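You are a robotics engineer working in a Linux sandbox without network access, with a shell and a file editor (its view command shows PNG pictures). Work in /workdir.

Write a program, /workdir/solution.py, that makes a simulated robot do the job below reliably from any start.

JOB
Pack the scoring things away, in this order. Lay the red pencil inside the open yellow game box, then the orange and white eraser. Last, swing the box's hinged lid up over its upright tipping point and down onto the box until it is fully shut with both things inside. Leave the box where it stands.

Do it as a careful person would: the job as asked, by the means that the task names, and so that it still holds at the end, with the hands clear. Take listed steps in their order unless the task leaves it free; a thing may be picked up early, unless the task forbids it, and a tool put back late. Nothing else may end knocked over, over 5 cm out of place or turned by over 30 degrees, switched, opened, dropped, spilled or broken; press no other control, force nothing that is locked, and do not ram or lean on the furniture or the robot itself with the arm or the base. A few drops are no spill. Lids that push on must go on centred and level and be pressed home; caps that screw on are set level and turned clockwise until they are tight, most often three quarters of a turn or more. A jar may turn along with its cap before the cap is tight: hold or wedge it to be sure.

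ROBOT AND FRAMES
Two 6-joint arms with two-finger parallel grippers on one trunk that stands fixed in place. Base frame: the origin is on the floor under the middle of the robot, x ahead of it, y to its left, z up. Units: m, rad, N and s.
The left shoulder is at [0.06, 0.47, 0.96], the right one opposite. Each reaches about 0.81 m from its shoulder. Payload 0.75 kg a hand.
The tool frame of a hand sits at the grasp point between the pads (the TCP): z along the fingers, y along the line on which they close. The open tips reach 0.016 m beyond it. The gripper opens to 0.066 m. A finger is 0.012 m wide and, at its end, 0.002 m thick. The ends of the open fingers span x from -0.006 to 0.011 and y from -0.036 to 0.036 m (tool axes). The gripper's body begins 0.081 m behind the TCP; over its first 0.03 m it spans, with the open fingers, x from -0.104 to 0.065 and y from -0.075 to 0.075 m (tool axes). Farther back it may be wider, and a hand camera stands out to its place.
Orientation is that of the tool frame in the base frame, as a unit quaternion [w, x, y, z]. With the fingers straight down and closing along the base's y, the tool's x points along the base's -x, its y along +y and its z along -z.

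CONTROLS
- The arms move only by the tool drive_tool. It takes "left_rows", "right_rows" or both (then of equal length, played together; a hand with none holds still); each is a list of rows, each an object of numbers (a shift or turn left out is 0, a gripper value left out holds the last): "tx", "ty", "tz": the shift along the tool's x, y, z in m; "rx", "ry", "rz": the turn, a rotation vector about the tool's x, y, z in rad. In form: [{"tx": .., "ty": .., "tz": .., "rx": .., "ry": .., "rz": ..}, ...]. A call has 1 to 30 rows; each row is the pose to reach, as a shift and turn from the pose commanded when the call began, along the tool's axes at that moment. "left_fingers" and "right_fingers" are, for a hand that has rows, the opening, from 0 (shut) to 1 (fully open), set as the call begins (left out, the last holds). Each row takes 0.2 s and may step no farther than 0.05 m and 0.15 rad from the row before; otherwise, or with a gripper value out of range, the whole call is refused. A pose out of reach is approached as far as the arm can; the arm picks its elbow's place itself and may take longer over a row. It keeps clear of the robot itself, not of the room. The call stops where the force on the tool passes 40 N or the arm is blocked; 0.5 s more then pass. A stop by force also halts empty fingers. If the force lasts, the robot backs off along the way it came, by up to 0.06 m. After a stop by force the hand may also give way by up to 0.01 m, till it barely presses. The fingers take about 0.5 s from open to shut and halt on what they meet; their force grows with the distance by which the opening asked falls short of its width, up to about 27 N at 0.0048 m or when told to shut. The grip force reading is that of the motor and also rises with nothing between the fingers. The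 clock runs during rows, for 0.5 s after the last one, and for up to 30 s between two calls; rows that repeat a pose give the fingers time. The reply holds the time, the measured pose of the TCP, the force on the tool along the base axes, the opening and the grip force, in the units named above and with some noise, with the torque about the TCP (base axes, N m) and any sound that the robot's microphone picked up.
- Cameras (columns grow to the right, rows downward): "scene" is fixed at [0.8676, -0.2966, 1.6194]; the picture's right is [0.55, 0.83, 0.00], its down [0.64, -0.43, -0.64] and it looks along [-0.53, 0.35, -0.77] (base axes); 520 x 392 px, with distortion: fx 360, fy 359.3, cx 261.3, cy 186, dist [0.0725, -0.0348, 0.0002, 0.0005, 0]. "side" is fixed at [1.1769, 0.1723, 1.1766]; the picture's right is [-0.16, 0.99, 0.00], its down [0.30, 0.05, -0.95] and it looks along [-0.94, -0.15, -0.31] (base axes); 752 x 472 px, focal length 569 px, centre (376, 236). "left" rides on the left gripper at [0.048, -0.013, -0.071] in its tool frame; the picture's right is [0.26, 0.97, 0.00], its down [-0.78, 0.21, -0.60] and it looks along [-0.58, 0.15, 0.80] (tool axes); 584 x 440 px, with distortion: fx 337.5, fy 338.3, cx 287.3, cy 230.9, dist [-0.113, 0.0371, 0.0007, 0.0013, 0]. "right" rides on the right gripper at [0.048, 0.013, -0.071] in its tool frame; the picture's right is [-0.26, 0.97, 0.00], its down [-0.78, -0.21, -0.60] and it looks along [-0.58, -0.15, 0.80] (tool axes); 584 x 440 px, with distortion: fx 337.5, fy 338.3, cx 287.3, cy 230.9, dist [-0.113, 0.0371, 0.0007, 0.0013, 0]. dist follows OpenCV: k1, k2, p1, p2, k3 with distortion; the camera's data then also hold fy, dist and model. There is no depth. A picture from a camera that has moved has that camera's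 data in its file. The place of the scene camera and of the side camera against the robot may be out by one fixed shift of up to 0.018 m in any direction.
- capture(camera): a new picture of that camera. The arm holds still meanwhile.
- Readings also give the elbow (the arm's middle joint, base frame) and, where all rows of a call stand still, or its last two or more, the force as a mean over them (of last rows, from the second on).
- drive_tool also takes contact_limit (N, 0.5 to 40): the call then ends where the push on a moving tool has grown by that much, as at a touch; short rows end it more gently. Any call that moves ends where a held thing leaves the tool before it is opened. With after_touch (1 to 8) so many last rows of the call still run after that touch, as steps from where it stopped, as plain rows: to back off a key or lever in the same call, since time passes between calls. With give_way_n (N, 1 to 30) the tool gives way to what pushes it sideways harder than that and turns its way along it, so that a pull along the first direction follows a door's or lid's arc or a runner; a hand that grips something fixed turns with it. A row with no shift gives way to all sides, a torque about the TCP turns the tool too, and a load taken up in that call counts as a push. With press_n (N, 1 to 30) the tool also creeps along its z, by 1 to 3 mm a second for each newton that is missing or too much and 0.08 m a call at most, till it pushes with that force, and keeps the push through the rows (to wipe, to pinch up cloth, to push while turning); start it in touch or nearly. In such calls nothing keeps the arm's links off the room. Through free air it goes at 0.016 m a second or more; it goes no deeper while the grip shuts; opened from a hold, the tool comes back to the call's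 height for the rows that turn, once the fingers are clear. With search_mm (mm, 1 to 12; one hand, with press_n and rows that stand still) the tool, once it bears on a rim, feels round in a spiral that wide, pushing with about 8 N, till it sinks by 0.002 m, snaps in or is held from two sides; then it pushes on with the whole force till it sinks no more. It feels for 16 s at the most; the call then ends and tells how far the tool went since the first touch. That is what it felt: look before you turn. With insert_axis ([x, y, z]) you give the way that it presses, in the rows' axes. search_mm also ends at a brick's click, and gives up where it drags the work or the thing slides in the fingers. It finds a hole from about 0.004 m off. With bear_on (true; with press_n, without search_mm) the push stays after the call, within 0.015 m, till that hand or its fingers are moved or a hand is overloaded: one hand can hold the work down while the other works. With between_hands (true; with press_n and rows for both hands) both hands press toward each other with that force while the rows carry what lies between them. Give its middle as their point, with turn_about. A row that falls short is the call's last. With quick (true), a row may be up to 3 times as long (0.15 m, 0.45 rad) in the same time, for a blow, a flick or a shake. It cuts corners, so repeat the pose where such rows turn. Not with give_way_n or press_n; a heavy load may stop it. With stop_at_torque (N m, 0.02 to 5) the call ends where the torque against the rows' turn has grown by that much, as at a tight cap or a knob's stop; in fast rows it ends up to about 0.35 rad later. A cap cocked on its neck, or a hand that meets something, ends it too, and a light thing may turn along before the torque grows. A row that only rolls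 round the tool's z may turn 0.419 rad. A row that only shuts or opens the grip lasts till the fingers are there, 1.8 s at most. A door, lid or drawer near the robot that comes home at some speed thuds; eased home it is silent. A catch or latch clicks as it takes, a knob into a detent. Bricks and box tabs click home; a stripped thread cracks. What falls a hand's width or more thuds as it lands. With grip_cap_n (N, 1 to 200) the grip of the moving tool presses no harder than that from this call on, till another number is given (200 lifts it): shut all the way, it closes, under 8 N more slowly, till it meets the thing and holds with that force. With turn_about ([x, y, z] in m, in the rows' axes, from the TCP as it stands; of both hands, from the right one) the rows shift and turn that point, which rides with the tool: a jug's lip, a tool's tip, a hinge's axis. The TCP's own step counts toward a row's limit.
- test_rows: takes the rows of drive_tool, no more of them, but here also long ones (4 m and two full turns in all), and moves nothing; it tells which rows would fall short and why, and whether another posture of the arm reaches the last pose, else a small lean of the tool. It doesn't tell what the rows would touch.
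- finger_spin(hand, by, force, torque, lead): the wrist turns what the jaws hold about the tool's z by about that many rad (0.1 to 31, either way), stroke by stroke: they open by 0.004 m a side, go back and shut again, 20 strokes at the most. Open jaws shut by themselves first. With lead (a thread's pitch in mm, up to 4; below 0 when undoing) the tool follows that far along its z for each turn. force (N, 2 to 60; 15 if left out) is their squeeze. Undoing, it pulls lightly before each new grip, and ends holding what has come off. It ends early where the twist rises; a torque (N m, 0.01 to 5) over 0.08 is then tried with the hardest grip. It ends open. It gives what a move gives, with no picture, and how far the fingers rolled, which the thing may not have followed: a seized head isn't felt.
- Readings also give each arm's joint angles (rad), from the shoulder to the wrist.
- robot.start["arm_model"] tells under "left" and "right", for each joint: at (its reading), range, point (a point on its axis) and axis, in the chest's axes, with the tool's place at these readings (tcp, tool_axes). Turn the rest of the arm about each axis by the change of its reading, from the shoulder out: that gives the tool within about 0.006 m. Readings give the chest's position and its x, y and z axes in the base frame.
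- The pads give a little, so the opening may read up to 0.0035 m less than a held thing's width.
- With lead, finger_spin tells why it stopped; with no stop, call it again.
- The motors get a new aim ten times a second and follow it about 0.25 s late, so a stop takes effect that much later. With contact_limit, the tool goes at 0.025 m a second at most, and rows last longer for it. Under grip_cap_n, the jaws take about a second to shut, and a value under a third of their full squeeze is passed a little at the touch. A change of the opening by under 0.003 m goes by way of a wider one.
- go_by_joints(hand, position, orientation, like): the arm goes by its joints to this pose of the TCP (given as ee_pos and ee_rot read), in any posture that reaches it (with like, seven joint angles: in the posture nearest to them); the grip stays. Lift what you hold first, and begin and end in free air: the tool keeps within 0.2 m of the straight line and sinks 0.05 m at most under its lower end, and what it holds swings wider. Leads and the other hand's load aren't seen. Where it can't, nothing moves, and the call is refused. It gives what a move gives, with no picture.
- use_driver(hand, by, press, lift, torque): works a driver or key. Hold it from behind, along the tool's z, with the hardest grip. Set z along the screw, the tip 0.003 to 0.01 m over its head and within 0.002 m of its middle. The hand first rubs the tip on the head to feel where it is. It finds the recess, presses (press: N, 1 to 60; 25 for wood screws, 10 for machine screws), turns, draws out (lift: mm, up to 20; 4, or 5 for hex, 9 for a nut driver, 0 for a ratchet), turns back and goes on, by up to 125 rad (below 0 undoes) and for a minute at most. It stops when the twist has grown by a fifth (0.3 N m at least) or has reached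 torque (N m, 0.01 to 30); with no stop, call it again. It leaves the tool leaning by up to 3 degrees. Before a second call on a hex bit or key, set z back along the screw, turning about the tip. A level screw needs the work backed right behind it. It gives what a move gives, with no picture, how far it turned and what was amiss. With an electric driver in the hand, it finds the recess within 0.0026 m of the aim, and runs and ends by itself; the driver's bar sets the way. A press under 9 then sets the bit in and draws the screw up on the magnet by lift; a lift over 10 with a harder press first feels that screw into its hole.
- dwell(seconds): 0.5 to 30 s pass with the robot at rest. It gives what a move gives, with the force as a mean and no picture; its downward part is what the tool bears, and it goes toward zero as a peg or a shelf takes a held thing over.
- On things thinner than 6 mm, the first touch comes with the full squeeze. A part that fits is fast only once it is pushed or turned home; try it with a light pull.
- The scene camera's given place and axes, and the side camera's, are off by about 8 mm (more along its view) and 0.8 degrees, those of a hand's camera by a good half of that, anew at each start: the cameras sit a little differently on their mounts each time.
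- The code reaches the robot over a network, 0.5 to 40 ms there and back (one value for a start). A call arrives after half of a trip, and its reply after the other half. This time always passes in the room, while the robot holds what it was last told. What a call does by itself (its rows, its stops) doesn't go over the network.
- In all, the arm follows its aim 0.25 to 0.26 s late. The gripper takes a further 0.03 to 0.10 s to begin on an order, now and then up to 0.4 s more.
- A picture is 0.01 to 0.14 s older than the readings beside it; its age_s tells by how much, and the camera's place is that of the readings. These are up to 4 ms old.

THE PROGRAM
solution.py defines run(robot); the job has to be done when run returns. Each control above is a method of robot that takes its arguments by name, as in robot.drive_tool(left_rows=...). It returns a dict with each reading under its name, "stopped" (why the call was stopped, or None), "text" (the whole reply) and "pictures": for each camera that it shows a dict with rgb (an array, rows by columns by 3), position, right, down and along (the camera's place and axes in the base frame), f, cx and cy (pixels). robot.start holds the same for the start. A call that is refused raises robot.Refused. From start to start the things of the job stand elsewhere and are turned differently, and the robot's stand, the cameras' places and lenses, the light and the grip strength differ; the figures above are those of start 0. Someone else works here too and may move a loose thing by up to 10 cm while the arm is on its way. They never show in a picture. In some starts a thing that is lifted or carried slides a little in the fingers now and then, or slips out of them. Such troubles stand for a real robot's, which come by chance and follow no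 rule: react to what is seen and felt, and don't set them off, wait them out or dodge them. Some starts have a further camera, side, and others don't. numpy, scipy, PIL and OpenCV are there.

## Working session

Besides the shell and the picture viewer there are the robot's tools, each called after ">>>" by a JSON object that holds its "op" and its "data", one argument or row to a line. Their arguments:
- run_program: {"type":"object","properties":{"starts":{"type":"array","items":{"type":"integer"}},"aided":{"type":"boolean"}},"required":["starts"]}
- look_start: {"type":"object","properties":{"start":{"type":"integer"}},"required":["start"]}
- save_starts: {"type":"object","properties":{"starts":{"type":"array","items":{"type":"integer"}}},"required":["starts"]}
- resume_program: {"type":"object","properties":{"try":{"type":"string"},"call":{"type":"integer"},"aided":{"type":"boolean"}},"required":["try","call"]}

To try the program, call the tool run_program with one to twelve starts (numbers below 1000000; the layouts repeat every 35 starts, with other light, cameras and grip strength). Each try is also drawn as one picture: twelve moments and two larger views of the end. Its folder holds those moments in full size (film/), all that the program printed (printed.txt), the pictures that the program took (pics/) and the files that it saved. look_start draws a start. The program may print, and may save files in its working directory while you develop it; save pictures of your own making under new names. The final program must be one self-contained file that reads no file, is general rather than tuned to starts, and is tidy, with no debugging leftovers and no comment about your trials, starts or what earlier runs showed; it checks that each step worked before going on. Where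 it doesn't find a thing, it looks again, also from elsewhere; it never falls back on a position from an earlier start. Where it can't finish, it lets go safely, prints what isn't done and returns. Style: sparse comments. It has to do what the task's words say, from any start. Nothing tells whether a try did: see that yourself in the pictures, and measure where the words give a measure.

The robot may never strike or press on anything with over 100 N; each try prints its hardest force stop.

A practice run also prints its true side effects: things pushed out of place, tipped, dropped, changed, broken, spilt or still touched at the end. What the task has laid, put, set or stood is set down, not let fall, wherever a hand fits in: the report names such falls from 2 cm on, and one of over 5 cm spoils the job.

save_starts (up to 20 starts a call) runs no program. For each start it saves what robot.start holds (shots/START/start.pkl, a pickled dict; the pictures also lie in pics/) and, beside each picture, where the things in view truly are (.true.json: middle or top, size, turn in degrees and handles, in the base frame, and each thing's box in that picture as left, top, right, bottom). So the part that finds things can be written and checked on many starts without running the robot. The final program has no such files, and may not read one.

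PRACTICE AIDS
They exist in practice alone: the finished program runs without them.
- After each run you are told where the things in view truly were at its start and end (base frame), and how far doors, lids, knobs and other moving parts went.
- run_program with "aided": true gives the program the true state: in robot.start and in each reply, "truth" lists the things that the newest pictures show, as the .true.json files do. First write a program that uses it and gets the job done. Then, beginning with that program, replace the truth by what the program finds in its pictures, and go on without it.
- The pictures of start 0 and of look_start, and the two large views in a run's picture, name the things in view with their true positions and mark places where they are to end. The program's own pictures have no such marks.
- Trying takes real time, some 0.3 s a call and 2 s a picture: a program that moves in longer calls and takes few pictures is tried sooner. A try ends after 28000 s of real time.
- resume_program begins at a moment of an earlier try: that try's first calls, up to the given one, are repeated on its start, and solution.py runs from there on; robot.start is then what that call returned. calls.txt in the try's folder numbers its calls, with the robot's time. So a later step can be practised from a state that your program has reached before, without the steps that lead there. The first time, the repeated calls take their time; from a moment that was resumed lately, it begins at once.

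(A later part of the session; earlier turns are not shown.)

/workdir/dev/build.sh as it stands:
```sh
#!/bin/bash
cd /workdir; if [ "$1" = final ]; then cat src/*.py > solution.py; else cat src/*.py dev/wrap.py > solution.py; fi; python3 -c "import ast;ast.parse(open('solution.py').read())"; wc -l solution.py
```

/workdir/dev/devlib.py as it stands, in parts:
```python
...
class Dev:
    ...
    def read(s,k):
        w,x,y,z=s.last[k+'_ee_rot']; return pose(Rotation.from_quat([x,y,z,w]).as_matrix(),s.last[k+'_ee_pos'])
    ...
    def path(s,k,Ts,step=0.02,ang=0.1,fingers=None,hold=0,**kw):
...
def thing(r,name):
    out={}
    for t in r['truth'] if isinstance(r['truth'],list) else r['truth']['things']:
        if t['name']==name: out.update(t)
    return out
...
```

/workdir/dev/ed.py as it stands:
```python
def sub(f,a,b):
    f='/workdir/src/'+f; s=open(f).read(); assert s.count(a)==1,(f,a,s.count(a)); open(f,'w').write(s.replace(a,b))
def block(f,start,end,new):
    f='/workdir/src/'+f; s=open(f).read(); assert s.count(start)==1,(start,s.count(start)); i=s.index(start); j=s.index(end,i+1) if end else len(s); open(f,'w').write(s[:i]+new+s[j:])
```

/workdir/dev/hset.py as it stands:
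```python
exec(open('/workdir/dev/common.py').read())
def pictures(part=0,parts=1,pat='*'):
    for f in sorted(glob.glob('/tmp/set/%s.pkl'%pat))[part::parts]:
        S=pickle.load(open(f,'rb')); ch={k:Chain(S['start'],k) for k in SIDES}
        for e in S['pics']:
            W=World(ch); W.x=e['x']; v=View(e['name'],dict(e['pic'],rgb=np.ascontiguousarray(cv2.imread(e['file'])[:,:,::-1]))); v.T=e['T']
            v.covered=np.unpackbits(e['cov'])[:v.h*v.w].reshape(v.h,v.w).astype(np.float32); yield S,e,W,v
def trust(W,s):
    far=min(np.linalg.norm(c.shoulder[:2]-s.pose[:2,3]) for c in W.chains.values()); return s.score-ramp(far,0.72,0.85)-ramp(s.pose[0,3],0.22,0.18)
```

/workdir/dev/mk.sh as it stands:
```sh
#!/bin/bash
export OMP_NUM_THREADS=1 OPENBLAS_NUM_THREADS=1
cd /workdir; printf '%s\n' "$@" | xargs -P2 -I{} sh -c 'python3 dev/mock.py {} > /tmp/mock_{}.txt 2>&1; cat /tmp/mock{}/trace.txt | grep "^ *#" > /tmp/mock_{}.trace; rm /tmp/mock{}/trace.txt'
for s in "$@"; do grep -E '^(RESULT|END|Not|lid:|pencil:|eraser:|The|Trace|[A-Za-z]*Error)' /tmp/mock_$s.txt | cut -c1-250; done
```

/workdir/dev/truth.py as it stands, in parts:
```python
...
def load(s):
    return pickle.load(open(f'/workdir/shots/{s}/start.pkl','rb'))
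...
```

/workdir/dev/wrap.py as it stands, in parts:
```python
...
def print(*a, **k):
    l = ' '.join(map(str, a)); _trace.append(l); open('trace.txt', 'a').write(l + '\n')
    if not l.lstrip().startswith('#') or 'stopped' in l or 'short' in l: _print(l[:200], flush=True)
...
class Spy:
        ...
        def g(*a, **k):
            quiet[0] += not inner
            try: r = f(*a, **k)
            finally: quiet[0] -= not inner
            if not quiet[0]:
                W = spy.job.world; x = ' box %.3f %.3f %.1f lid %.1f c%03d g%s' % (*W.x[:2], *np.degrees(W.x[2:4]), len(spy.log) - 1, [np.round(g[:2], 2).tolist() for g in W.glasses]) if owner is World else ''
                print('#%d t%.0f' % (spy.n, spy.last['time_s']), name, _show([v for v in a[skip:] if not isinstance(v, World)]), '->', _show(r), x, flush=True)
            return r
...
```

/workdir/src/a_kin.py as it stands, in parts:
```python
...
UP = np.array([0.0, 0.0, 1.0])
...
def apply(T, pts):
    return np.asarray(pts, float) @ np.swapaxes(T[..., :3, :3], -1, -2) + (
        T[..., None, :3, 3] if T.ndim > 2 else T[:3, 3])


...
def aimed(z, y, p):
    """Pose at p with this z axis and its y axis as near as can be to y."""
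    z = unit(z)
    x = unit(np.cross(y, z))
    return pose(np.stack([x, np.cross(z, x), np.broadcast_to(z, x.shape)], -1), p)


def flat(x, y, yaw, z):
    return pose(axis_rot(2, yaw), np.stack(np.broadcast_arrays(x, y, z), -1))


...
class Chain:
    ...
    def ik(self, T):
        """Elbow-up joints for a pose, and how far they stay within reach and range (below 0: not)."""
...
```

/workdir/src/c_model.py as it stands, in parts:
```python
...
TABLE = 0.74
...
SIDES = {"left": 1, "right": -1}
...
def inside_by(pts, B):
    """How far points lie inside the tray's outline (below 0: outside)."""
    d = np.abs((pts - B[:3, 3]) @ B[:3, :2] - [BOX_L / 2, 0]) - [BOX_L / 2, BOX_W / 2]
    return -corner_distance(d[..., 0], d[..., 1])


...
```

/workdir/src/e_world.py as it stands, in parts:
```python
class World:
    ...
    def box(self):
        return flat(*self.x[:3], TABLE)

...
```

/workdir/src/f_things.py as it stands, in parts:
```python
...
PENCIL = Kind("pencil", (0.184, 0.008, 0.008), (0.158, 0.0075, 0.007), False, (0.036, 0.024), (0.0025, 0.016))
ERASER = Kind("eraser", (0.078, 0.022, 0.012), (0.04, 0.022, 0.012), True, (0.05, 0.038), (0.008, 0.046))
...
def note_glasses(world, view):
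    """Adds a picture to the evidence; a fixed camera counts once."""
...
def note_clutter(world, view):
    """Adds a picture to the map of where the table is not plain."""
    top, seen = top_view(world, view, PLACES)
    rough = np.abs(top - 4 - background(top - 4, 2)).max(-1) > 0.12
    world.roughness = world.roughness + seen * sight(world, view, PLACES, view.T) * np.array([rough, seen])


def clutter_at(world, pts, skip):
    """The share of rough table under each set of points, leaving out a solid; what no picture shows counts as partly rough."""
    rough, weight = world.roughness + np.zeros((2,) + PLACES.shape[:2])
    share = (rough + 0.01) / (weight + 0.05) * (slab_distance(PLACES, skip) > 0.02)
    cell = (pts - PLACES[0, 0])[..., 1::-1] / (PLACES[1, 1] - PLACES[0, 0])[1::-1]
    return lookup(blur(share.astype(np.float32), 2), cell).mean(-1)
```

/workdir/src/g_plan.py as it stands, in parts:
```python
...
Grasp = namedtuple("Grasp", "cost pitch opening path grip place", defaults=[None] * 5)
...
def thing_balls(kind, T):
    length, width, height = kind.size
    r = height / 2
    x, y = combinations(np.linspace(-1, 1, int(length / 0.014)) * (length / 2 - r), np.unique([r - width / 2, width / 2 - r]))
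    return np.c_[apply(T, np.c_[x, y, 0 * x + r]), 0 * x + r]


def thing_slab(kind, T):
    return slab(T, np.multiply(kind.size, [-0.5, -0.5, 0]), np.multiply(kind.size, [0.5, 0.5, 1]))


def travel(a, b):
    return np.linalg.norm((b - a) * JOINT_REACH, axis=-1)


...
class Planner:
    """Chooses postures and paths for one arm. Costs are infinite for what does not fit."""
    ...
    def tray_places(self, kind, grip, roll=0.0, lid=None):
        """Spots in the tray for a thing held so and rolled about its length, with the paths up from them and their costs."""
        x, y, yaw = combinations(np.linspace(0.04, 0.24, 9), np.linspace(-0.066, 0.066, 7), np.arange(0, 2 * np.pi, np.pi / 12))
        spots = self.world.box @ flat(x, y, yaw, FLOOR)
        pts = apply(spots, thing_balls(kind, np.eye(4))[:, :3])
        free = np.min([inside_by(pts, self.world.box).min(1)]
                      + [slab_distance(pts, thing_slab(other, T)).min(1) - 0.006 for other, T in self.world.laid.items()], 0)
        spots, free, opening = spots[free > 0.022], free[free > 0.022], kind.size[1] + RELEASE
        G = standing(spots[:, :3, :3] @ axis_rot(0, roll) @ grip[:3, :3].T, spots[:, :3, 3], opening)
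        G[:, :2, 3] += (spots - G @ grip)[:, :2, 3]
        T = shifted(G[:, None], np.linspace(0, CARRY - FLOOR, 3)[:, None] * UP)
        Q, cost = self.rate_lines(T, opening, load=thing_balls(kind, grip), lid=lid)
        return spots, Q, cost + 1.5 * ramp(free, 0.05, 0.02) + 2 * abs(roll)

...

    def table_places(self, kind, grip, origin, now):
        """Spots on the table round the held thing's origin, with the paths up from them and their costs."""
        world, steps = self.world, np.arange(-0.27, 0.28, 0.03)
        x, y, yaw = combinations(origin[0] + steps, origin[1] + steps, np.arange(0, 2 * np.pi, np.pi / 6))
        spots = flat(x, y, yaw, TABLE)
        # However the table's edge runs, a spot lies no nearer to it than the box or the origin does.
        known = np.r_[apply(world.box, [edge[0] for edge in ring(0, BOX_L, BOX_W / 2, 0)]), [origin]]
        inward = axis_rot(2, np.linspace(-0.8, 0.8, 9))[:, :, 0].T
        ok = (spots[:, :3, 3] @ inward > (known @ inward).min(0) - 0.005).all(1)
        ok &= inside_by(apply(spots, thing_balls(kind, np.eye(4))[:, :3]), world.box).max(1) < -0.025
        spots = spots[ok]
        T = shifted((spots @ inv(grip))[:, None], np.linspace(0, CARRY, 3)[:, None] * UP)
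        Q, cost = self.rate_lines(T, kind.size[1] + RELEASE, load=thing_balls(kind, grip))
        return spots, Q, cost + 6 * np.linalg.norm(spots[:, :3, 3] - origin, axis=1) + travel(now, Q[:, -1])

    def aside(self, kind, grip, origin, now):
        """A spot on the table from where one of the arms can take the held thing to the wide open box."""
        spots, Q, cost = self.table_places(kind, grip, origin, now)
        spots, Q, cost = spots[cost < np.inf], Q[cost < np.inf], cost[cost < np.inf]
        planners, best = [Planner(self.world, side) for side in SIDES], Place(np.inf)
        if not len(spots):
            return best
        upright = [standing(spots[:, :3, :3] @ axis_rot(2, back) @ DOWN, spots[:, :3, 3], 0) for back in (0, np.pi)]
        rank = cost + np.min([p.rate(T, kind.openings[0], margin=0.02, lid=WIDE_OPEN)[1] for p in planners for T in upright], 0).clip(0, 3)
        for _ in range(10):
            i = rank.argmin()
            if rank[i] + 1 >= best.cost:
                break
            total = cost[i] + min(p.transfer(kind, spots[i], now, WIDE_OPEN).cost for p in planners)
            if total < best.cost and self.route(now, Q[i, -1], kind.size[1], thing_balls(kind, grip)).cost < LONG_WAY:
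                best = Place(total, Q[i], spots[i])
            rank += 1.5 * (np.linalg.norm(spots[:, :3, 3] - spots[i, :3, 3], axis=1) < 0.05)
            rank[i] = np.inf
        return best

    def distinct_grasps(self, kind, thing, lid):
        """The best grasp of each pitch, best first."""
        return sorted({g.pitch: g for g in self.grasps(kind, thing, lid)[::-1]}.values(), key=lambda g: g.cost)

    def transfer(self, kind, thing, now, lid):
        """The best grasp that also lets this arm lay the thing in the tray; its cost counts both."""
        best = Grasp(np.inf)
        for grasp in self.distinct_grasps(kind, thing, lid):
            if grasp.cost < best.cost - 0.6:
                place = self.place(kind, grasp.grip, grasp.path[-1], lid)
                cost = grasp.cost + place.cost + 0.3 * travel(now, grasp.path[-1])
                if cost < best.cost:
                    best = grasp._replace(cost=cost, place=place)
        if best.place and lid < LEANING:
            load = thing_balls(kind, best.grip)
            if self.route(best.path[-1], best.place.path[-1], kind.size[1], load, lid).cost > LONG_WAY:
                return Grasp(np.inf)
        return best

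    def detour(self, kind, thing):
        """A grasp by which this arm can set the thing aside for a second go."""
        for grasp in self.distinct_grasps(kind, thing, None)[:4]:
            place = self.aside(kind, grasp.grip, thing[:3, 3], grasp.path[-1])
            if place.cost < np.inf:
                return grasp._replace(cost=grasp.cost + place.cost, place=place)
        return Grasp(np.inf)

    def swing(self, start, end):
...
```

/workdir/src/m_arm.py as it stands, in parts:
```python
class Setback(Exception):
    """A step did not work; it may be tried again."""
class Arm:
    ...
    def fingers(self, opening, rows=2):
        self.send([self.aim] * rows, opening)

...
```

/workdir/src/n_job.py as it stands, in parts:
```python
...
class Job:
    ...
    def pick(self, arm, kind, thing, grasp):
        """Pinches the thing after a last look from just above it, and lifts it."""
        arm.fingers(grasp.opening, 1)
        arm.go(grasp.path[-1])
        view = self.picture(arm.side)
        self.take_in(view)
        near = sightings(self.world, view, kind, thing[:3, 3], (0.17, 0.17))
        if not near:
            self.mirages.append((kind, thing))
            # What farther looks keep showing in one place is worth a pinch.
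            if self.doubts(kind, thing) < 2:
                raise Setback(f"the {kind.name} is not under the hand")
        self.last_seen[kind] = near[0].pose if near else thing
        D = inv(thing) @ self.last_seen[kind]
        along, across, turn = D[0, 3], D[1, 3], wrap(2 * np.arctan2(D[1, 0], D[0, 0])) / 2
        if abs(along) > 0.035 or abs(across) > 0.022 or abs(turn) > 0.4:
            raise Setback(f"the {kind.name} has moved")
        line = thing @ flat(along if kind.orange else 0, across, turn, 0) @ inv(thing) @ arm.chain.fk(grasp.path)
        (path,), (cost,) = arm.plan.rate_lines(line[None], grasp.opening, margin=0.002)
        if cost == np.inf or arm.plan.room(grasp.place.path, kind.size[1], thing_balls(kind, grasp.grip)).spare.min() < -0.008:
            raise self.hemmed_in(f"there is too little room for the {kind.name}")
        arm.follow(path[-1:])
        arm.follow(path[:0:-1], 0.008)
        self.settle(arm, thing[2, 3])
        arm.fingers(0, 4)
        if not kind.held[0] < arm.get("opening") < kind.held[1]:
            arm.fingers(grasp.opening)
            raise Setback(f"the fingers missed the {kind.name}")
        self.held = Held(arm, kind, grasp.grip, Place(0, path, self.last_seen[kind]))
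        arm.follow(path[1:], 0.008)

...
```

View /tmp/a.png

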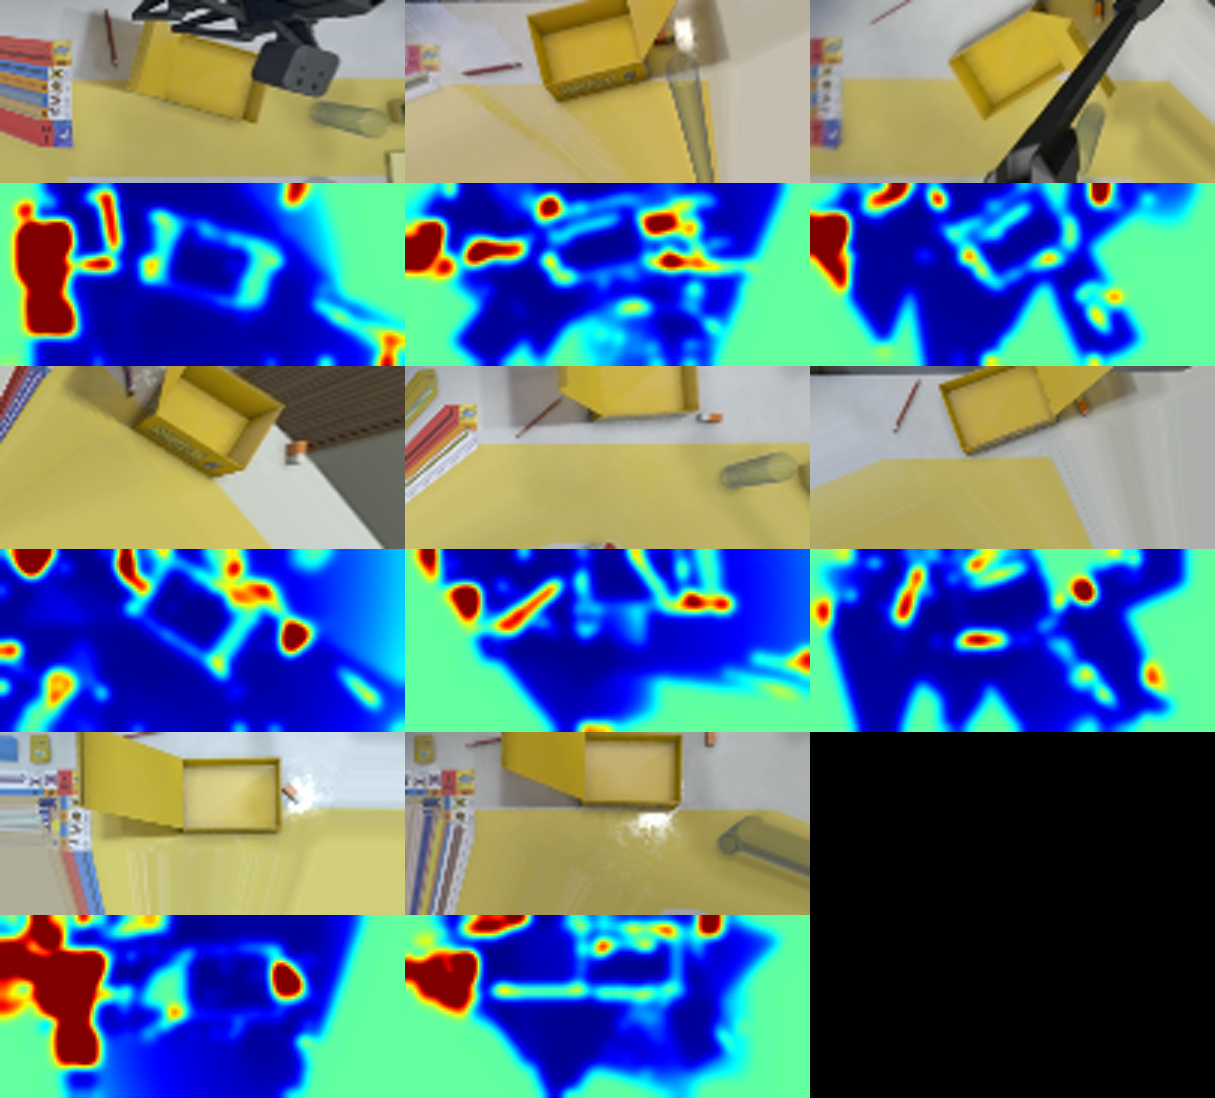

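```bash
cd /workdir; export OMP_NUM_THREADS=1; python3 - <<'E'
exec(open('dev/ed.py').read())
sub('g_plan.py','''    def table_places(self, kind, grip, origin, now):
        """Spots on the table round the held thing's origin, with the paths up from them and their costs."""
        world, steps = self.world, np.arange(-0.27, 0.28, 0.03)
''','''    def table_places(self, kind, thing, grip, now):
        """Spots on the table to move the thing to, with the paths up from them and their costs."""
        world, origin, steps = self.world, thing[:3, 3], np.arange(-0.27, 0.28, 0.03)
''')
sub('g_plan.py','''        ok &= inside_by(apply(spots, thing_balls(kind, np.eye(4))[:, :3]), world.box).max(1) < -0.025
        spots = spots[ok]
''','''        pts = apply(spots, thing_balls(kind, np.eye(4))[:, :3])
        ok &= inside_by(pts, world.box).max(1) < -0.025
        spots, clutter = spots[ok], clutter_at(world, pts[ok], thing_slab(kind, thing))
''')
sub('g_plan.py','''cost + 6 * np.linalg.norm(spots[:, :3, 3] - origin, axis=1) + travel(now, Q[:, -1])''','''cost + 9 * clutter + 6 * np.linalg.norm(spots[:, :3, 3] - origin, axis=1) + travel(now, Q[:, -1])''')
sub('g_plan.py','''    def aside(self, kind, grip, origin, now):
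        """A spot on the table from where one of the arms can take the held thing to the wide open box."""
        spots, Q, cost = self.table_places(kind, grip, origin, now)''','''    def aside(self, kind, thing, grip, now):
        """A spot on the table from where one of the arms can take the thing to the wide open box."""
        spots, Q, cost = self.table_places(kind, thing, grip, now)''')
sub('g_plan.py','''        for grasp in self.distinct_grasps(kind, thing, None)[:4]:
            place = self.aside(kind, grasp.grip, thing[:3, 3], grasp.path[-1])
            if place.cost < np.inf:
                return grasp._replace(cost=grasp.cost + place.cost, place=place)
        return Grasp(np.inf)
''','''        best = Grasp(np.inf)
        for grasp in self.distinct_grasps(kind, thing, None)[:7]:
            if grasp.cost + 4 < best.cost:
                place = self.aside(kind, thing, grasp.grip, grasp.path[-1])
                best = min(best, grasp._replace(cost=grasp.cost + place.cost, place=place), key=lambda g: g.cost)
        return best
''')
sub('n_job.py','''            arm.fingers(grasp.opening)
            raise Setback(f"the fingers missed''','''            self.mirages.append((kind, thing))
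            arm.fingers(grasp.opening)
            raise Setback(f"the fingers missed''')
E
cat > dev/h11.py <<'E'
exec(open('/workdir/dev/hset.py').read())
for run,kind,th in [('015_start90',PENCIL,(0.421,-0.282,9)),('014_start33',ERASER,(0.415,0.165,102)),('015_start83',PENCIL,(0.306,-0.238,9)),('015_start77',ERASER,(0.32,0.265,0))]:
    R=0; E={}
    for i,(S,e,W,v) in enumerate(pictures(pat=run)):
        W.roughness=R; W.evidence=E; note_clutter(W,v); note_glasses(W,v); R=W.roughness
        if W.lid<2 and 'pick' in e['tag']: break
    T=flat(th[0],th[1],np.radians(th[2]),TABLE)
    for k in SIDES:
        t0=time.time(); P=Planner(W,k); g=P.detour(kind,T)
        print(run,k,'c%.2f'%g.cost,g.place and (np.degrees(g.pitch).round(),g.place.spot[:2,3].round(3),np.degrees(np.arctan2(g.place.spot[1,0],g.place.spot[0,0])).round(),clutter_at(W,thing_balls(kind,g.place.spot)[:,:3],thing_slab(kind,T))),'%.0fs'%(time.time()-t0),'direct %.2f'%P.transfer(kind,T,P.chain.ik(aimed(-UP,[0,1,0],[.4,.2*SIDES[k],1]))[0],W.lid).cost,flush=True)
E
timeout 570 python3 dev/h11.py; grep -h "choose\|lay " runs/015_start83/trace.txt runs/015_start77/trace.txt | cut -c1-200
```

```text
015_start90 left cinf None 0s direct inf
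015_start90 right c5.68 (np.float64(30.0), array([ 0.601, -0.342]), np.float64(-90.0), np.float32(0.1260899)) 22s direct inf
014_start33 left c4.62 (np.float64(30.0), array([0.625, 0.375]), np.float64(120.0), np.float32(0.028767109)) 1s direct inf
014_start33 right cinf None 0s direct inf
015_start83 left cinf None 0s direct inf
015_start83 right c3.64 (np.float64(-0.0), array([ 0.486, -0.388]), np.float64(120.0), np.float32(0.013398966)) 1s direct inf
015_start77 left c2.51 (np.float64(-0.0), array([0.47 , 0.325]), np.float64(60.0), np.float32(0.005799463)) 0s direct inf
015_start77 right cinf None 0s direct inf
#9 t26 choose [pencil, (0.304 -0.228 0.740 8), 0] -> [8.5367, right, None] 
#26 t69 choose [pencil, (0.306 -0.237 0.740 9), 1] -> [6.5481, right, grasp(c3.55 pitch -0 open 0.036 place(c3.10 (0.485 -0.387 0.740 120)))] 
#59 t113 lay [place(c3.10 (0.485 -0.387 0.740 120))] -> False 
#62 t121 choose [pencil, (0.478 -0.396 0.740 122), 0] -> [2.8797, right, None] 
#79 t165 choose [pencil, (0.481 -0.396 0.740 120), 1] -> [1.1348, right, grasp(c1.13 pitch 10 open 0.036 place(c0.77 (0.453 -0.035 0.744 -106)))] 
#117 t219 lay [place(c0.77 (0.453 -0.035 0.744 -106))] -> True 
#125 t237 choose [eraser, (0.550 0.258 0.740 0), 0] -> [1.8667, left, grasp(c1.87 pitch -10 open 0.050 place(c1.53 (0.478 0.006 0.744 -121)))] 
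#163 t288 lay [place(c1.53 (0.478 0.006 0.744 -121))] -> True 
#8 t18 choose [pencil, (0.306 -0.330 0.740 120), 0] -> [1.5576, right, grasp(c1.56 pitch 10 open 0.036 place(c1.22 (0.410 -0.008 0.744 -58)))] 
#44 t64 lay [place(c1.22 (0.410 -0.008 0.744 -58))] -> True 
#52 t78 choose [eraser, (0.310 0.263 0.740 174), 0] -> [8.0094, left, None] 
#69 t120 choose [eraser, (0.309 0.260 0.740 4), 1] -> [5.7936, left, grasp(c2.79 pitch -0 open 0.050 place(c2.58 (0.429 0.380 0.740 60)))] 
#102 t169 lay [place(c2.58 (0.429 0.380 0.740 60))] -> False 
#105 t174 choose [eraser, (0.424 0.378 0.740 -118), 0] -> [3.0002, left, None] 
#122 t217 choose [eraser, (0.426 0.378 0.740 -122), 1] -> [1.2816, left, grasp(c1.28 pitch 10 open 0.050 place(c0.93 (0.437 0.068 0.744 107)))] 
#158 t266 lay [place(c0.93 (0.437 0.068 0.744 107))] -> True 
```

```bash
cd /workdir; dev/build.sh; timeout 400 dev/mk.sh 20 32
```

```text
1689 solution.py
END t 289.9 calls 192 pics 33 cpu 70
RESULT 20 lid 0.6 {'pencil': 0.034, 'eraser': 0.045} {'slack': 0.0357, 'tipwall': 0.0002, 'body': 0.0185, '-over': 0.004, 'load': 0.0123, '-carry': -0.1164, '-drop': -0.0035}
END t 186.70000000000005 calls 120 pics 21 cpu 37
RESULT 32 lid 0.0 {'pencil': 0.039, 'eraser': 0.036} {'slack': 0.2019, 'tipwall': 0.0047, 'body': 0.0084, 'load': 0.011, '-carry': -0.064, '-drop': 0.0, '-over': 0.008}
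```

>>> {"op": "run_program", "data": {
  "starts": [90,125,102,70,72,73,74,75,76,78,79,81]
}}

```text
start 90: the program ran to its end; ended at 420 s after 205 calls; force stops 0; side effects: none; picture: runs/016_start90/film.png
truly, at the start (base frame, m): pencil middle [0.406, -0.28, 0.744], turned -171.0 degrees; game box top [0.519, 0.003, 0.743], turned 164.0 degrees; eraser middle [0.321, 0.268, 0.746], turned -23.0 degrees; game box lid middle [0.447, -0.253, 0.85], turned to 150.0 degrees (shut 0.0, open 150.0)
truly, at the end (base frame, m): pencil middle [0.471, 0.003, 0.748], turned -103.0 degrees; game box top [0.514, -0.005, 0.743], turned 168.0 degrees; eraser middle [0.557, 0.043, 0.75], turned 78.0 degrees; game box lid middle [0.515, 0.001, 0.777], turned to -0.0 degrees (shut 0.0, open 150.0); yellow-backed silver whale card middle [0.353, -0.546, 0.746]; yellow-backed golden moth card middle [0.351, -0.547, 0.744]; yellow-backed purple crab card middle [0.344, -0.549, 0.74]; blue-backed golden carp card middle [0.355, -0.652, 0.746]; blue-backed green carp card middle [0.358, -0.648, 0.745]; blue-backed grey heron card middle [0.358, -0.644, 0.744]; blue-backed golden pheasant card middle [0.357, -0.653, 0.745]; blue-backed green snail card middle [0.356, -0.642, 0.742]; blue-backed brown snail card middle [0.358, -0.656, 0.744]; blue-backed yellow fish card middle [0.354, -0.659, 0.742]
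truly, parts that move: game box lid turns from 0 (shut) to 150 (open) degrees: 150 at the start, -0 to 150 on the way, -0 at the end; dial turns from 0 (shut) to 355 (open) degrees: 0 at the start, 0 to 0 on the way, 0 at the end
side True used False
END t 419.8 calls 205 pics 26 cpu 89

start 125: the program ran to its end; ended at 607 s after 260 calls; force stops 0; side effects: none; picture: runs/016_start125/film.png
truly, at the start (base frame, m): pencil middle [0.406, -0.28, 0.744], turned -171.0 degrees; game box top [0.519, 0.003, 0.743], turned 164.0 degrees; eraser middle [0.321, 0.268, 0.746], turned -23.0 degrees; game box lid middle [0.447, -0.253, 0.85], turned to 150.0 degrees (shut 0.0, open 150.0)
truly, at the end (base frame, m): pencil middle [0.478, 0.018, 0.748], turned 75.0 degrees; game box top [0.524, -0.003, 0.743], turned 165.0 degrees; eraser middle [0.56, 0.051, 0.75], turned 89.0 degrees; game box lid middle [0.526, 0.003, 0.777], turned to -0.0 degrees (shut 0.0, open 150.0); yellow-backed silver whale card middle [0.353, -0.546, 0.746]; yellow-backed red crane card middle [0.353, -0.548, 0.745]; yellow-backed golden moth card middle [0.351, -0.547, 0.744]; yellow-backed speckled hen card middle [0.352, -0.55, 0.744]; yellow-backed night moth card middle [0.35, -0.547, 0.743]; yellow-backed sand crab card middle [0.348, -0.549, 0.742]; yellow-backed starfish card middle [0.357, -0.553, 0.742]; yellow-backed turtle card middle [0.346, -0.551, 0.741]; yellow-backed purple crab card middle [0.344, -0.549, 0.74]; blue-backed golden carp card middle [0.355, -0.652, 0.746]; blue-backed green carp card middle [0.358, -0.648, 0.745]; blue-backed grey heron card middle [0.358, -0.644, 0.744]
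truly, parts that move: game box lid turns from 0 (shut) to 150 (open) degrees: 150 at the start, -0 to 150 on the way, -0 at the end; dial turns from 0 (shut) to 355 (open) degrees: 0 at the start, 0 to 0 on the way, 0 at the end
side True used False
Not done: the lid (the lid is not shut).
END t 606.9 calls 260 pics 44 cpu 120

start 102: the program ran to its end; ended at 253 s after 137 calls; force stops 0; side effects: none; picture: runs/016_start102/film.png
truly, at the start (base frame, m): pencil middle [0.366, -0.363, 0.744], turned -28.0 degrees; game box top [0.463, -0.035, 0.743], turned 22.0 degrees; eraser middle [0.499, 0.209, 0.746], turned -165.0 degrees; game box lid middle [0.365, 0.213, 0.85], turned to 150.0 degrees (shut 0.0, open 150.0)
truly, at the end (base frame, m): pencil middle [0.431, -0.06, 0.748], turned -68.0 degrees; game box top [0.472, -0.037, 0.743], turned 22.0 degrees; eraser middle [0.478, -0.006, 0.75], turned -71.0 degrees; game box lid middle [0.474, -0.042, 0.777], turned to -0.0 degrees (shut 0.0, open 150.0); yellow-backed silver whale card middle [0.353, -0.646, 0.746]; yellow-backed red crane card middle [0.353, -0.648, 0.745]; yellow-backed speckled hen card middle [0.352, -0.65, 0.744]; yellow-backed starfish card middle [0.357, -0.653, 0.742]; yellow-backed turtle card middle [0.346, -0.651, 0.741]; yellow-backed dark blue hen card middle [0.356, -0.654, 0.741]
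truly, parts that move: game box lid turns from 0 (shut) to 150 (open) degrees: 150 at the start, -0 to 150 on the way, -0 at the end
side True used True
END t 253.3 calls 137 pics 21 cpu 39

start 70: the program ran to its end; ended at 237 s after 146 calls; force stops 0; side effects: none; picture: runs/016_start70/film.png
truly, at the start (base frame, m): pencil middle [0.521, -0.299, 0.744], turned -90.0 degrees; game box top [0.475, -0.082, 0.743], turned 87.0 degrees; eraser middle [0.543, 0.094, 0.746], turned -127.0 degrees; game box lid middle [0.209, -0.066, 0.85], turned to 150.0 degrees (shut 0.0, open 150.0)
truly, at the end (base frame, m): game box top [0.478, -0.079, 0.743], turned 87.0 degrees; eraser middle [0.418, -0.047, 0.75], turned 177.0 degrees; game box lid middle [0.484, -0.079, 0.777], turned to -0.0 degrees (shut 0.0, open 150.0); yellow-backed silver whale card middle [0.403, -0.596, 0.746]; yellow-backed red crane card middle [0.403, -0.598, 0.745]; yellow-backed speckled hen card middle [0.402, -0.6, 0.744]; yellow-backed turtle card middle [0.396, -0.601, 0.741]; yellow-backed starfish card middle [0.407, -0.603, 0.742]; yellow-backed dark blue hen card middle [0.406, -0.604, 0.741]; blue-backed golden carp card middle [0.405, -0.702, 0.746]
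truly, parts that move: game box lid turns from 0 (shut) to 150 (open) degrees: 150 at the start, -0 to 150 on the way, -0 at the end
side True used True
END t 236.5 calls 146 pics 21 cpu 38

start 72: the program ran to its end; ended at 228 s after 136 calls; force stops 0; side effects: none; picture: runs/016_start72/film.png
truly, at the start (base frame, m): pencil middle [0.409, -0.406, 0.744], turned -75.0 degrees; game box top [0.515, -0.028, 0.743], turned 58.0 degrees; eraser middle [0.504, 0.284, 0.746], turned 151.0 degrees; game box lid middle [0.29, 0.113, 0.85], turned to 150.0 degrees (shut 0.0, open 150.0)
truly, at the end (base frame, m): pencil middle [0.496, -0.071, 0.748], turned -19.0 degrees; game box top [0.514, -0.03, 0.743], turned 57.0 degrees; eraser middle [0.487, 0.041, 0.75], turned 146.0 degrees; game box lid middle [0.519, -0.033, 0.777], turned to -0.0 degrees (shut 0.0, open 150.0); yellow-backed silver whale card middle [0.403, -0.597, 0.746]; yellow-backed red crane card middle [0.402, -0.598, 0.745]; yellow-backed speckled hen card middle [0.401, -0.6, 0.744]; yellow-backed turtle card middle [0.395, -0.601, 0.741]; yellow-backed starfish card middle [0.406, -0.603, 0.742]; yellow-backed dark blue hen card middle [0.405, -0.604, 0.741]; blue-backed grey heron card middle [0.407, -0.694, 0.744]; blue-backed golden carp card middle [0.404, -0.702, 0.746]; blue-backed green carp card middle [0.407, -0.698, 0.745]; blue-backed green snail card middle [0.405, -0.692, 0.742]; blue-backed blue whale card middle [0.402, -0.693, 0.741]; blue-backed golden pheasant card middle [0.407, -0.703, 0.745]
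truly, parts that move: game box lid turns from 0 (shut) to 150 (open) degrees: 150 at the start, -0 to 150 on the way, -0 at the end; dial turns from 0 (shut) to 355 (open) degrees: 0 at the start, 0 to 0 on the way, 0 at the end
side True used True
END t 228.2 calls 136 pics 21 cpu 40

start 73: the program ran to its end; ended at 269 s after 145 calls; force stops 0; side effects: none; picture: runs/016_start73/film.png
truly, at the start (base frame, m): pencil middle [0.273, -0.113, 0.744], turned 129.0 degrees; game box top [0.457, -0.035, 0.743], turned -135.0 degrees; eraser middle [0.482, 0.142, 0.746], turned 97.0 degrees; game box lid middle [0.646, -0.223, 0.85], turned to 150.0 degrees (shut 0.0, open 150.0)
truly, at the end (base frame, m): pencil middle [0.421, -0.055, 0.748], turned 134.0 degrees; game box top [0.456, -0.028, 0.743], turned -136.0 degrees; eraser middle [0.425, 0.032, 0.75], turned 134.0 degrees; game box lid middle [0.452, -0.023, 0.777], turned to -0.0 degrees (shut 0.0, open 150.0)
truly, parts that move: game box lid turns from 0 (shut) to 150 (open) degrees: 150 at the start, -0 to 150 on the way, -0 at the end; dial turns from 0 (shut) to 355 (open) degrees: 0 at the start, 0 to 0 on the way, 0 at the end
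side True used False
pencil: the pencil is not under the hand
END t 268.8 calls 145 pics 17 cpu 33

start 74: the program ran to its end; ended at 254 s after 139 calls; force stops 0; side effects: none; picture: runs/016_start74/film.png
truly, at the start (base frame, m): pencil middle [0.325, -0.351, 0.744], turned -161.0 degrees; game box top [0.387, 0.068, 0.743], turned -138.0 degrees; eraser middle [0.331, 0.286, 0.746], turned -162.0 degrees; game box lid middle [0.565, -0.13, 0.85], turned to 150.0 degrees (shut 0.0, open 150.0); game box middle [0.387, 0.068, 0.758], turned -138.0 degrees
truly, at the end (base frame, m): game box top [0.39, 0.071, 0.743], turned -138.0 degrees; game box lid middle [0.386, 0.076, 0.777], turned to -0.0 degrees (shut 0.0, open 150.0); yellow-backed silver whale card middle [0.303, -0.597, 0.746]
truly, parts that move: game box lid turns from 0 (shut) to 150 (open) degrees: 150 at the start, -0 to 150 on the way, -0 at the end; dial turns from 0 (shut) to 355 (open) degrees: 0 at the start, 0 to 0 on the way, 0 at the end
side True used True
pencil: the pencil has moved
END t 254.1 calls 139 pics 23 cpu 44

start 75: the program ran to its end; ended at 223 s after 131 calls; force stops 0; side effects: none; picture: runs/016_start75/film.png
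truly, at the start (base frame, m): pencil middle [0.467, -0.171, 0.744], turned -52.0 degrees; game box top [0.498, 0.077, 0.743], turned 115.0 degrees; eraser middle [0.392, 0.316, 0.746], turned 143.0 degrees; game box lid middle [0.256, -0.034, 0.85], turned to 150.0 degrees (shut 0.0, open 150.0); yellow-backed silver whale card middle [0.353, -0.446, 0.746]; yellow-backed red crane card middle [0.353, -0.448, 0.745]; yellow-backed golden moth card middle [0.351, -0.447, 0.744]; yellow-backed speckled hen card middle [0.352, -0.45, 0.744]; yellow-backed night moth card middle [0.35, -0.447, 0.743]; yellow-backed sand crab card middle [0.348, -0.449, 0.742]; yellow-backed turtle card middle [0.346, -0.451, 0.741]; yellow-backed starfish card middle [0.357, -0.453, 0.742]; yellow-backed purple crab card middle [0.344, -0.449, 0.74]; yellow-backed dark blue hen card middle [0.356, -0.454, 0.741]; blue-backed golden carp card middle [0.355, -0.552, 0.746]; blue-backed green carp card middle [0.358, -0.548, 0.745]
truly, at the end (base frame, m): pencil middle [0.522, 0.033, 0.748], turned -155.0 degrees; game box top [0.502, 0.071, 0.743], turned 116.0 degrees; eraser middle [0.428, 0.094, 0.75], turned -154.0 degrees; game box lid middle [0.508, 0.073, 0.777], turned to -0.0 degrees (shut 0.0, open 150.0); blue-backed golden carp card middle [0.355, -0.552, 0.746]; blue-backed green carp card middle [0.358, -0.548, 0.745]; blue-backed grey heron card middle [0.358, -0.544, 0.744]; blue-backed green snail card middle [0.356, -0.542, 0.742]; blue-backed blue whale card middle [0.353, -0.543, 0.741]; yellow-backed silver whale card middle [0.353, -0.446, 0.746]; yellow-backed white egret card middle [0.354, -0.447, 0.745]; yellow-backed golden moth card middle [0.351,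 -0.447, 0.744]; yellow-backed starfish card middle [0.357, -0.453, 0.742]; yellow-backed night moth card middle [0.35, -0.447, 0.743]; yellow-backed turtle card middle [0.346, -0.451, 0.741]; yellow-backed purple crab card middle [0.344, -0.449, 0.74]
truly, parts that move: game box lid turns from 0 (shut) to 150 (open) degrees: 150 at the start, -0 to 150 on the way, -0 at the end; dial turns from 0 (shut) to 355 (open) degrees: 0 at the start, 0 to 0 on the way, 0 at the end
side True used False
END t 222.5 calls 131 pics 15 cpu 30

start 76: the program ran to its end; ended at 226 s after 137 calls; force stops 0; side effects: none; picture: runs/016_start76/film.png
truly, at the start (base frame, m): pencil middle [0.518, -0.37, 0.744], turned 143.0 degrees; game box top [0.497, -0.161, 0.743], turned 95.0 degrees; eraser middle [0.437, 0.044, 0.746], turned 79.0 degrees; game box lid middle [0.232, -0.186, 0.85], turned to 150.0 degrees (shut 0.0, open 150.0)
truly, at the end (base frame, m): game box top [0.493, -0.159, 0.743], turned 96.0 degrees; eraser middle [0.554, -0.13, 0.75], turned 6.0 degrees; game box lid middle [0.499, -0.158, 0.777], turned to -0.0 degrees (shut 0.0, open 150.0)
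truly, parts that move: game box lid turns from 0 (shut) to 150 (open) degrees: 150 at the start, -0 to 150 on the way, -0 at the end; dial turns from 0 (shut) to 355 (open) degrees: 0 at the start, 0 to 0 on the way, 0 at the end
side True used True
END t 226.1 calls 137 pics 21 cpu 39

start 78: the program ran to its end; ended at 270 s after 155 calls; force stops 0; side effects: none; picture: runs/016_start78/film.png
truly, at the start (base frame, m): pencil middle [0.532, -0.375, 0.744], turned 30.0 degrees; game box top [0.5, -0.108, 0.743], turned 80.0 degrees; eraser middle [0.544, 0.123, 0.746], turned 12.0 degrees; game box lid middle [0.238, -0.064, 0.85], turned to 150.0 degrees (shut 0.0, open 150.0)
truly, at the end (base frame, m): game box top [0.501, -0.105, 0.743], turned 80.0 degrees; eraser middle [0.47, -0.083, 0.75], turned -38.0 degrees; game box lid middle [0.507, -0.106, 0.777], turned to -0.0 degrees (shut 0.0, open 150.0)
truly, parts that move: game box lid turns from 0 (shut) to 150 (open) degrees: 150 at the start, -0 to 150 on the way, -0 at the end; dial turns from 0 (shut) to 355 (open) degrees: 0 at the start, 0 to 0 on the way, 0 at the end
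side True used True
eraser: the eraser has moved
END t 269.6 calls 155 pics 29 cpu 51

start 79: the program ran to its end; ended at 236 s after 135 calls; force stops 0; side effects: none; picture: runs/016_start79/film.png
truly, at the start (base frame, m): pencil middle [0.379, -0.306, 0.744], turned 46.0 degrees; game box top [0.466, -0.076, 0.743], turned 91.0 degrees; eraser middle [0.578, 0.203, 0.746], turned 67.0 degrees; game box lid middle [0.2, -0.082, 0.85], turned to 150.0 degrees (shut 0.0, open 150.0)
truly, at the end (base frame, m): game box top [0.467, -0.074, 0.743], turned 92.0 degrees; eraser middle [0.411, -0.049, 0.75], turned 0.0 degrees; game box lid middle [0.473, -0.073, 0.777], turned to -0.0 degrees (shut 0.0, open 150.0); yellow-backed silver whale card middle [0.403, -0.596, 0.746]; yellow-backed red crane card middle [0.403, -0.598, 0.745]; yellow-backed speckled hen card middle [0.402, -0.6, 0.744]; yellow-backed starfish card middle [0.407, -0.603, 0.742]; yellow-backed dark blue hen card middle [0.406, -0.604, 0.741]; blue-backed grey heron card middle [0.408, -0.694, 0.744]; blue-backed golden carp card middle [0.405, -0.702, 0.746]; blue-backed green snail card middle [0.406, -0.692, 0.742]; blue-backed green carp card middle [0.408, -0.698, 0.745]; blue-backed blue whale card middle [0.403, -0.693, 0.741]; blue-backed golden pheasant card middle [0.407, -0.703, 0.745]
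truly, parts that move: game box lid turns from 0 (shut) to 150 (open) degrees: 150 at the start, -0 to 150 on the way, -0 at the end; dial turns from 0 (shut) to 355 (open) degrees: 0 at the start, 0 to 0 on the way, 0 at the end
side True used True
END t 236.3 calls 135 pics 21 cpu 41

start 81: the program ran to its end; ended at 307 s after 184 calls; force stops 0; side effects: none; picture: runs/016_start81/film.png
truly, at the start (base frame, m): pencil middle [0.417, -0.302, 0.744], turned -10.0 degrees; game box top [0.457, 0.019, 0.743], turned 88.0 degrees; eraser middle [0.424, 0.236, 0.746], turned 178.0 degrees; game box lid middle [0.191, 0.026, 0.85], turned to 150.0 degrees (shut 0.0, open 150.0)
truly, at the end (base frame, m): pencil middle [0.453, -0.023, 0.748], turned 179.0 degrees; game box top [0.456, 0.02, 0.743], turned 88.0 degrees; eraser middle [0.391, 0.045, 0.75], turned 178.0 degrees; game box lid middle [0.461, 0.02, 0.777], turned to -0.0 degrees (shut 0.0, open 150.0); yellow-backed silver whale card middle [0.303, -0.597, 0.746]; yellow-backed golden moth card middle [0.3, -0.597, 0.744]; yellow-backed speckled hen card middle [0.301, -0.6, 0.744]; yellow-backed starfish card middle [0.306, -0.603, 0.742]; yellow-backed turtle card middle [0.295, -0.601, 0.741]; blue-backed grey heron card middle [0.307, -0.694, 0.744]; blue-backed green carp card middle [0.307, -0.698, 0.745]; blue-backed green snail card middle [0.305, -0.692, 0.742]; blue-backed golden carp card middle [0.304, -0.702, 0.746]; blue-backed golden pheasant card middle [0.307, -0.703, 0.745]; blue-backed brown snail card middle [0.307, -0.706, 0.744]
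truly, parts that move: game box lid turns from 0 (shut) to 150 (open) degrees: 150 at the start, -0 to 150 on the way, -0 at the end; dial turns from 0 (shut) to 355 (open) degrees: 0 at the start, 0 to 0 on the way, 0 at the end
side True used True
   #74 g/pick/follow/send stopped in row 7 (left hand): the held thing left the tool; the commanded pose is now the measured one
eraser: stopped in row 7 (left hand): the held thing left the tool; the commanded pose is now the measured one
the eraser slipped out
   #98 g/pick/follow/send stopped in row 7 (left hand): the held thing left the tool; the commanded pose is now the measured one
eraser: stopped in row 7 (left hand): the held thing left the tool; the commanded pose is now the measured one
the eraser slipped out
END t 306.5 calls 184 pics 25 cpu 44
```

```bash
cd /workdir; grep -v "route" runs/016_start125/trace.txt | cut -c1-200 | tail -42; python3 - <<'E'
import pickle,cv2,numpy as np
D=pickle.load(open('runs/016_start125/log.pkl','rb'))
L=D['log'][-8:]
print([(e['file'],e['tag']) for e in L])
ims=[cv2.resize(cv2.imread('runs/016_start125/'+e['file']),(440,330)) for e in L]
cv2.imwrite('/tmp/a.png',np.vstack([np.hstack(ims[:4]),np.hstack(ims[4:])]))
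E
```

```text
#190 t404 observe [right] -> fit(84 0.80 n169)  box 0.491 -0.134 75.1 lid 149.7 c026 g[[0.63, 0.35]]
   #198 g/swing/follow/send heard: click
#199 t429 find_lid [[scene]] -> True  box 0.495 -0.136 75.4 lid 119.5 c027 g[[0.63, 0.35]]
#199 t429 swing [0] -> None 
#199 t429 best_swing [0] -> [left, swing(c0.93 e1 f-1 [[2.09, 0.35, -0.49, 0.16], [0.11, 0.63, 0.49, 0.24]])] 
#199 t429 best_swing [0] -> [left, swing(c0.93 e1 f-1 [[2.09, 0.35, -0.49, 0.16], [0.11, 0.63, 0.49, 0.24]])] 
#203 t450 observe [left] -> fit(68 0.61 n227)  box 0.493 -0.137 75.5 lid 119.5 c028 g[[0.63, 0.35]]
#203 t450 best_swing [0] -> [left, swing(c0.94 e1 f-1 [[2.09, 0.35, -0.49, 0.16], [0.11, 0.63, 0.49, 0.24]])] 
#206 t457 observe [left] -> None  box 0.493 -0.137 75.5 lid 119.5 c029 g[[0.63, 0.35]]
#207 t457 observe [scene] -> fit(67 0.63 n204)  box 0.494 -0.137 75.5 lid 119.3 c030 g[[0.63, 0.35]]
#207 t457 box_moved [] -> False 
#215 t481 find_lid [[scene]] -> True  box 0.494 -0.138 75.4 lid 101.3 c031 g[[0.63, 0.35]]
#215 t481 swing [0] -> None 
#215 t481 best_swing [0] -> [left, swing(c0.92 e1 f-1 [[1.77, 0.35, -0.49, 0.2], [0.11, 0.63, 0.49, 0.24]])] 
#215 t481 best_swing [0] -> [left, swing(c0.92 e1 f-1 [[1.77, 0.35, -0.49, 0.2], [0.11, 0.63, 0.49, 0.24]])] 
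#218 t491 observe [left] -> fit(71 0.58 n265)  box 0.493 -0.140 75.6 lid 101.0 c032 g[[0.63, 0.35]]
#218 t491 best_swing [0] -> [left, swing(c0.90 e1 f-1 [[1.76, 0.35, -0.49, 0.2], [0.11, 0.63, 0.49, 0.24]])] 
#222 t503 observe [left] -> None  box 0.493 -0.140 75.6 lid 101.0 c033 g[[0.63, 0.35]]
#223 t503 observe [scene] -> fit(75 0.68 n200)  box 0.493 -0.140 75.6 lid 101.0 c034 g[[0.63, 0.35]]
#223 t503 box_moved [] -> False 
#230 t524 find_lid [[scene]] -> True  box 0.492 -0.138 75.2 lid 126.9 c035 g[[0.63, 0.35]]
#230 t524 swing [0] -> None 
#230 t524 best_swing [0] -> [left, swing(c0.98 e1 f-1 [[2.21, 0.35, -0.49, 0.12], [0.11, 0.63, 0.49, 0.24]])] 
#230 t524 best_swing [0] -> [left, swing(c0.98 e1 f-1 [[2.21, 0.35, -0.49, 0.12], [0.11, 0.63, 0.49, 0.24]])] 
#233 t531 observe [left] -> fit(63 0.57 n241)  box 0.494 -0.140 75.4 lid 126.8 c036 g[[0.63, 0.35]]
#233 t531 best_swing [0] -> [left, swing(c1.00 e1 f-1 [[2.21, 0.35, -0.49, 0.12], [0.09, 0.63, 0.24, 0.24]])] 
#236 t538 observe [left] -> None  box 0.494 -0.140 75.4 lid 126.8 c037 g[[0.63, 0.35]]
#237 t538 observe [scene] -> fit(78 0.70 n195)  box 0.494 -0.140 75.3 lid 126.9 c038 g[[0.63, 0.35]]
#237 t538 box_moved [] -> False 
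#245 t564 find_lid [[scene]] -> True  box 0.494 -0.139 75.4 lid 101.2 c039 g[[0.63, 0.35]]
#245 t564 swing [0] -> None 
#245 t564 best_swing [0] -> [left, swing(c0.92 e1 f-1 [[1.77, 0.35, -0.49, 0.2], [0.11, 0.63, 0.49, 0.24]])] 
#245 t564 best_swing [0] -> [left, swing(c0.92 e1 f-1 [[1.77, 0.35, -0.49, 0.2], [0.11, 0.63, 0.49, 0.24]])] 
#248 t572 observe [left] -> fit(68 0.60 n231)  box 0.492 -0.141 75.4 lid 101.0 c040 g[[0.63, 0.35]]
#248 t572 best_swing [0] -> [left, swing(c0.90 e1 f-1 [[1.76, 0.35, -0.49, 0.24], [0.11, 0.63, 0.49, 0.24]])] 
#251 t579 observe [left] -> None  box 0.492 -0.141 75.4 lid 101.0 c041 g[[0.63, 0.35]]
#252 t579 observe [scene] -> fit(77 0.69 n196)  box 0.493 -0.141 75.5 lid 101.0 c042 g[[0.63, 0.35]]
#252 t579 box_moved [] -> False 
#259 t601 find_lid [[scene]] -> True  box 0.494 -0.141 75.5 lid 101.1 c043 g[[0.63, 0.35]]
#259 t601 swing [0] -> None 
Not done: the lid (the lid is not shut).
END t 606.9 calls 260 pics 44 cpu 120
[('c036.png', 'g/swing/look'), ('c037.png', 'shut/g/swing'), ('c038.png', 'box_moved/survey/fixed_pictures'), ('c039.png', 'swing/find_lid/fixed_pictures'), ('c040.png', 'g/swing/look'), ('c041.png', 'shut/g/swing'), ('c042.png', 'box_moved/survey/fixed_pictures'), ('c043.png', 'swing/find_lid/fixed_pictures')]
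```

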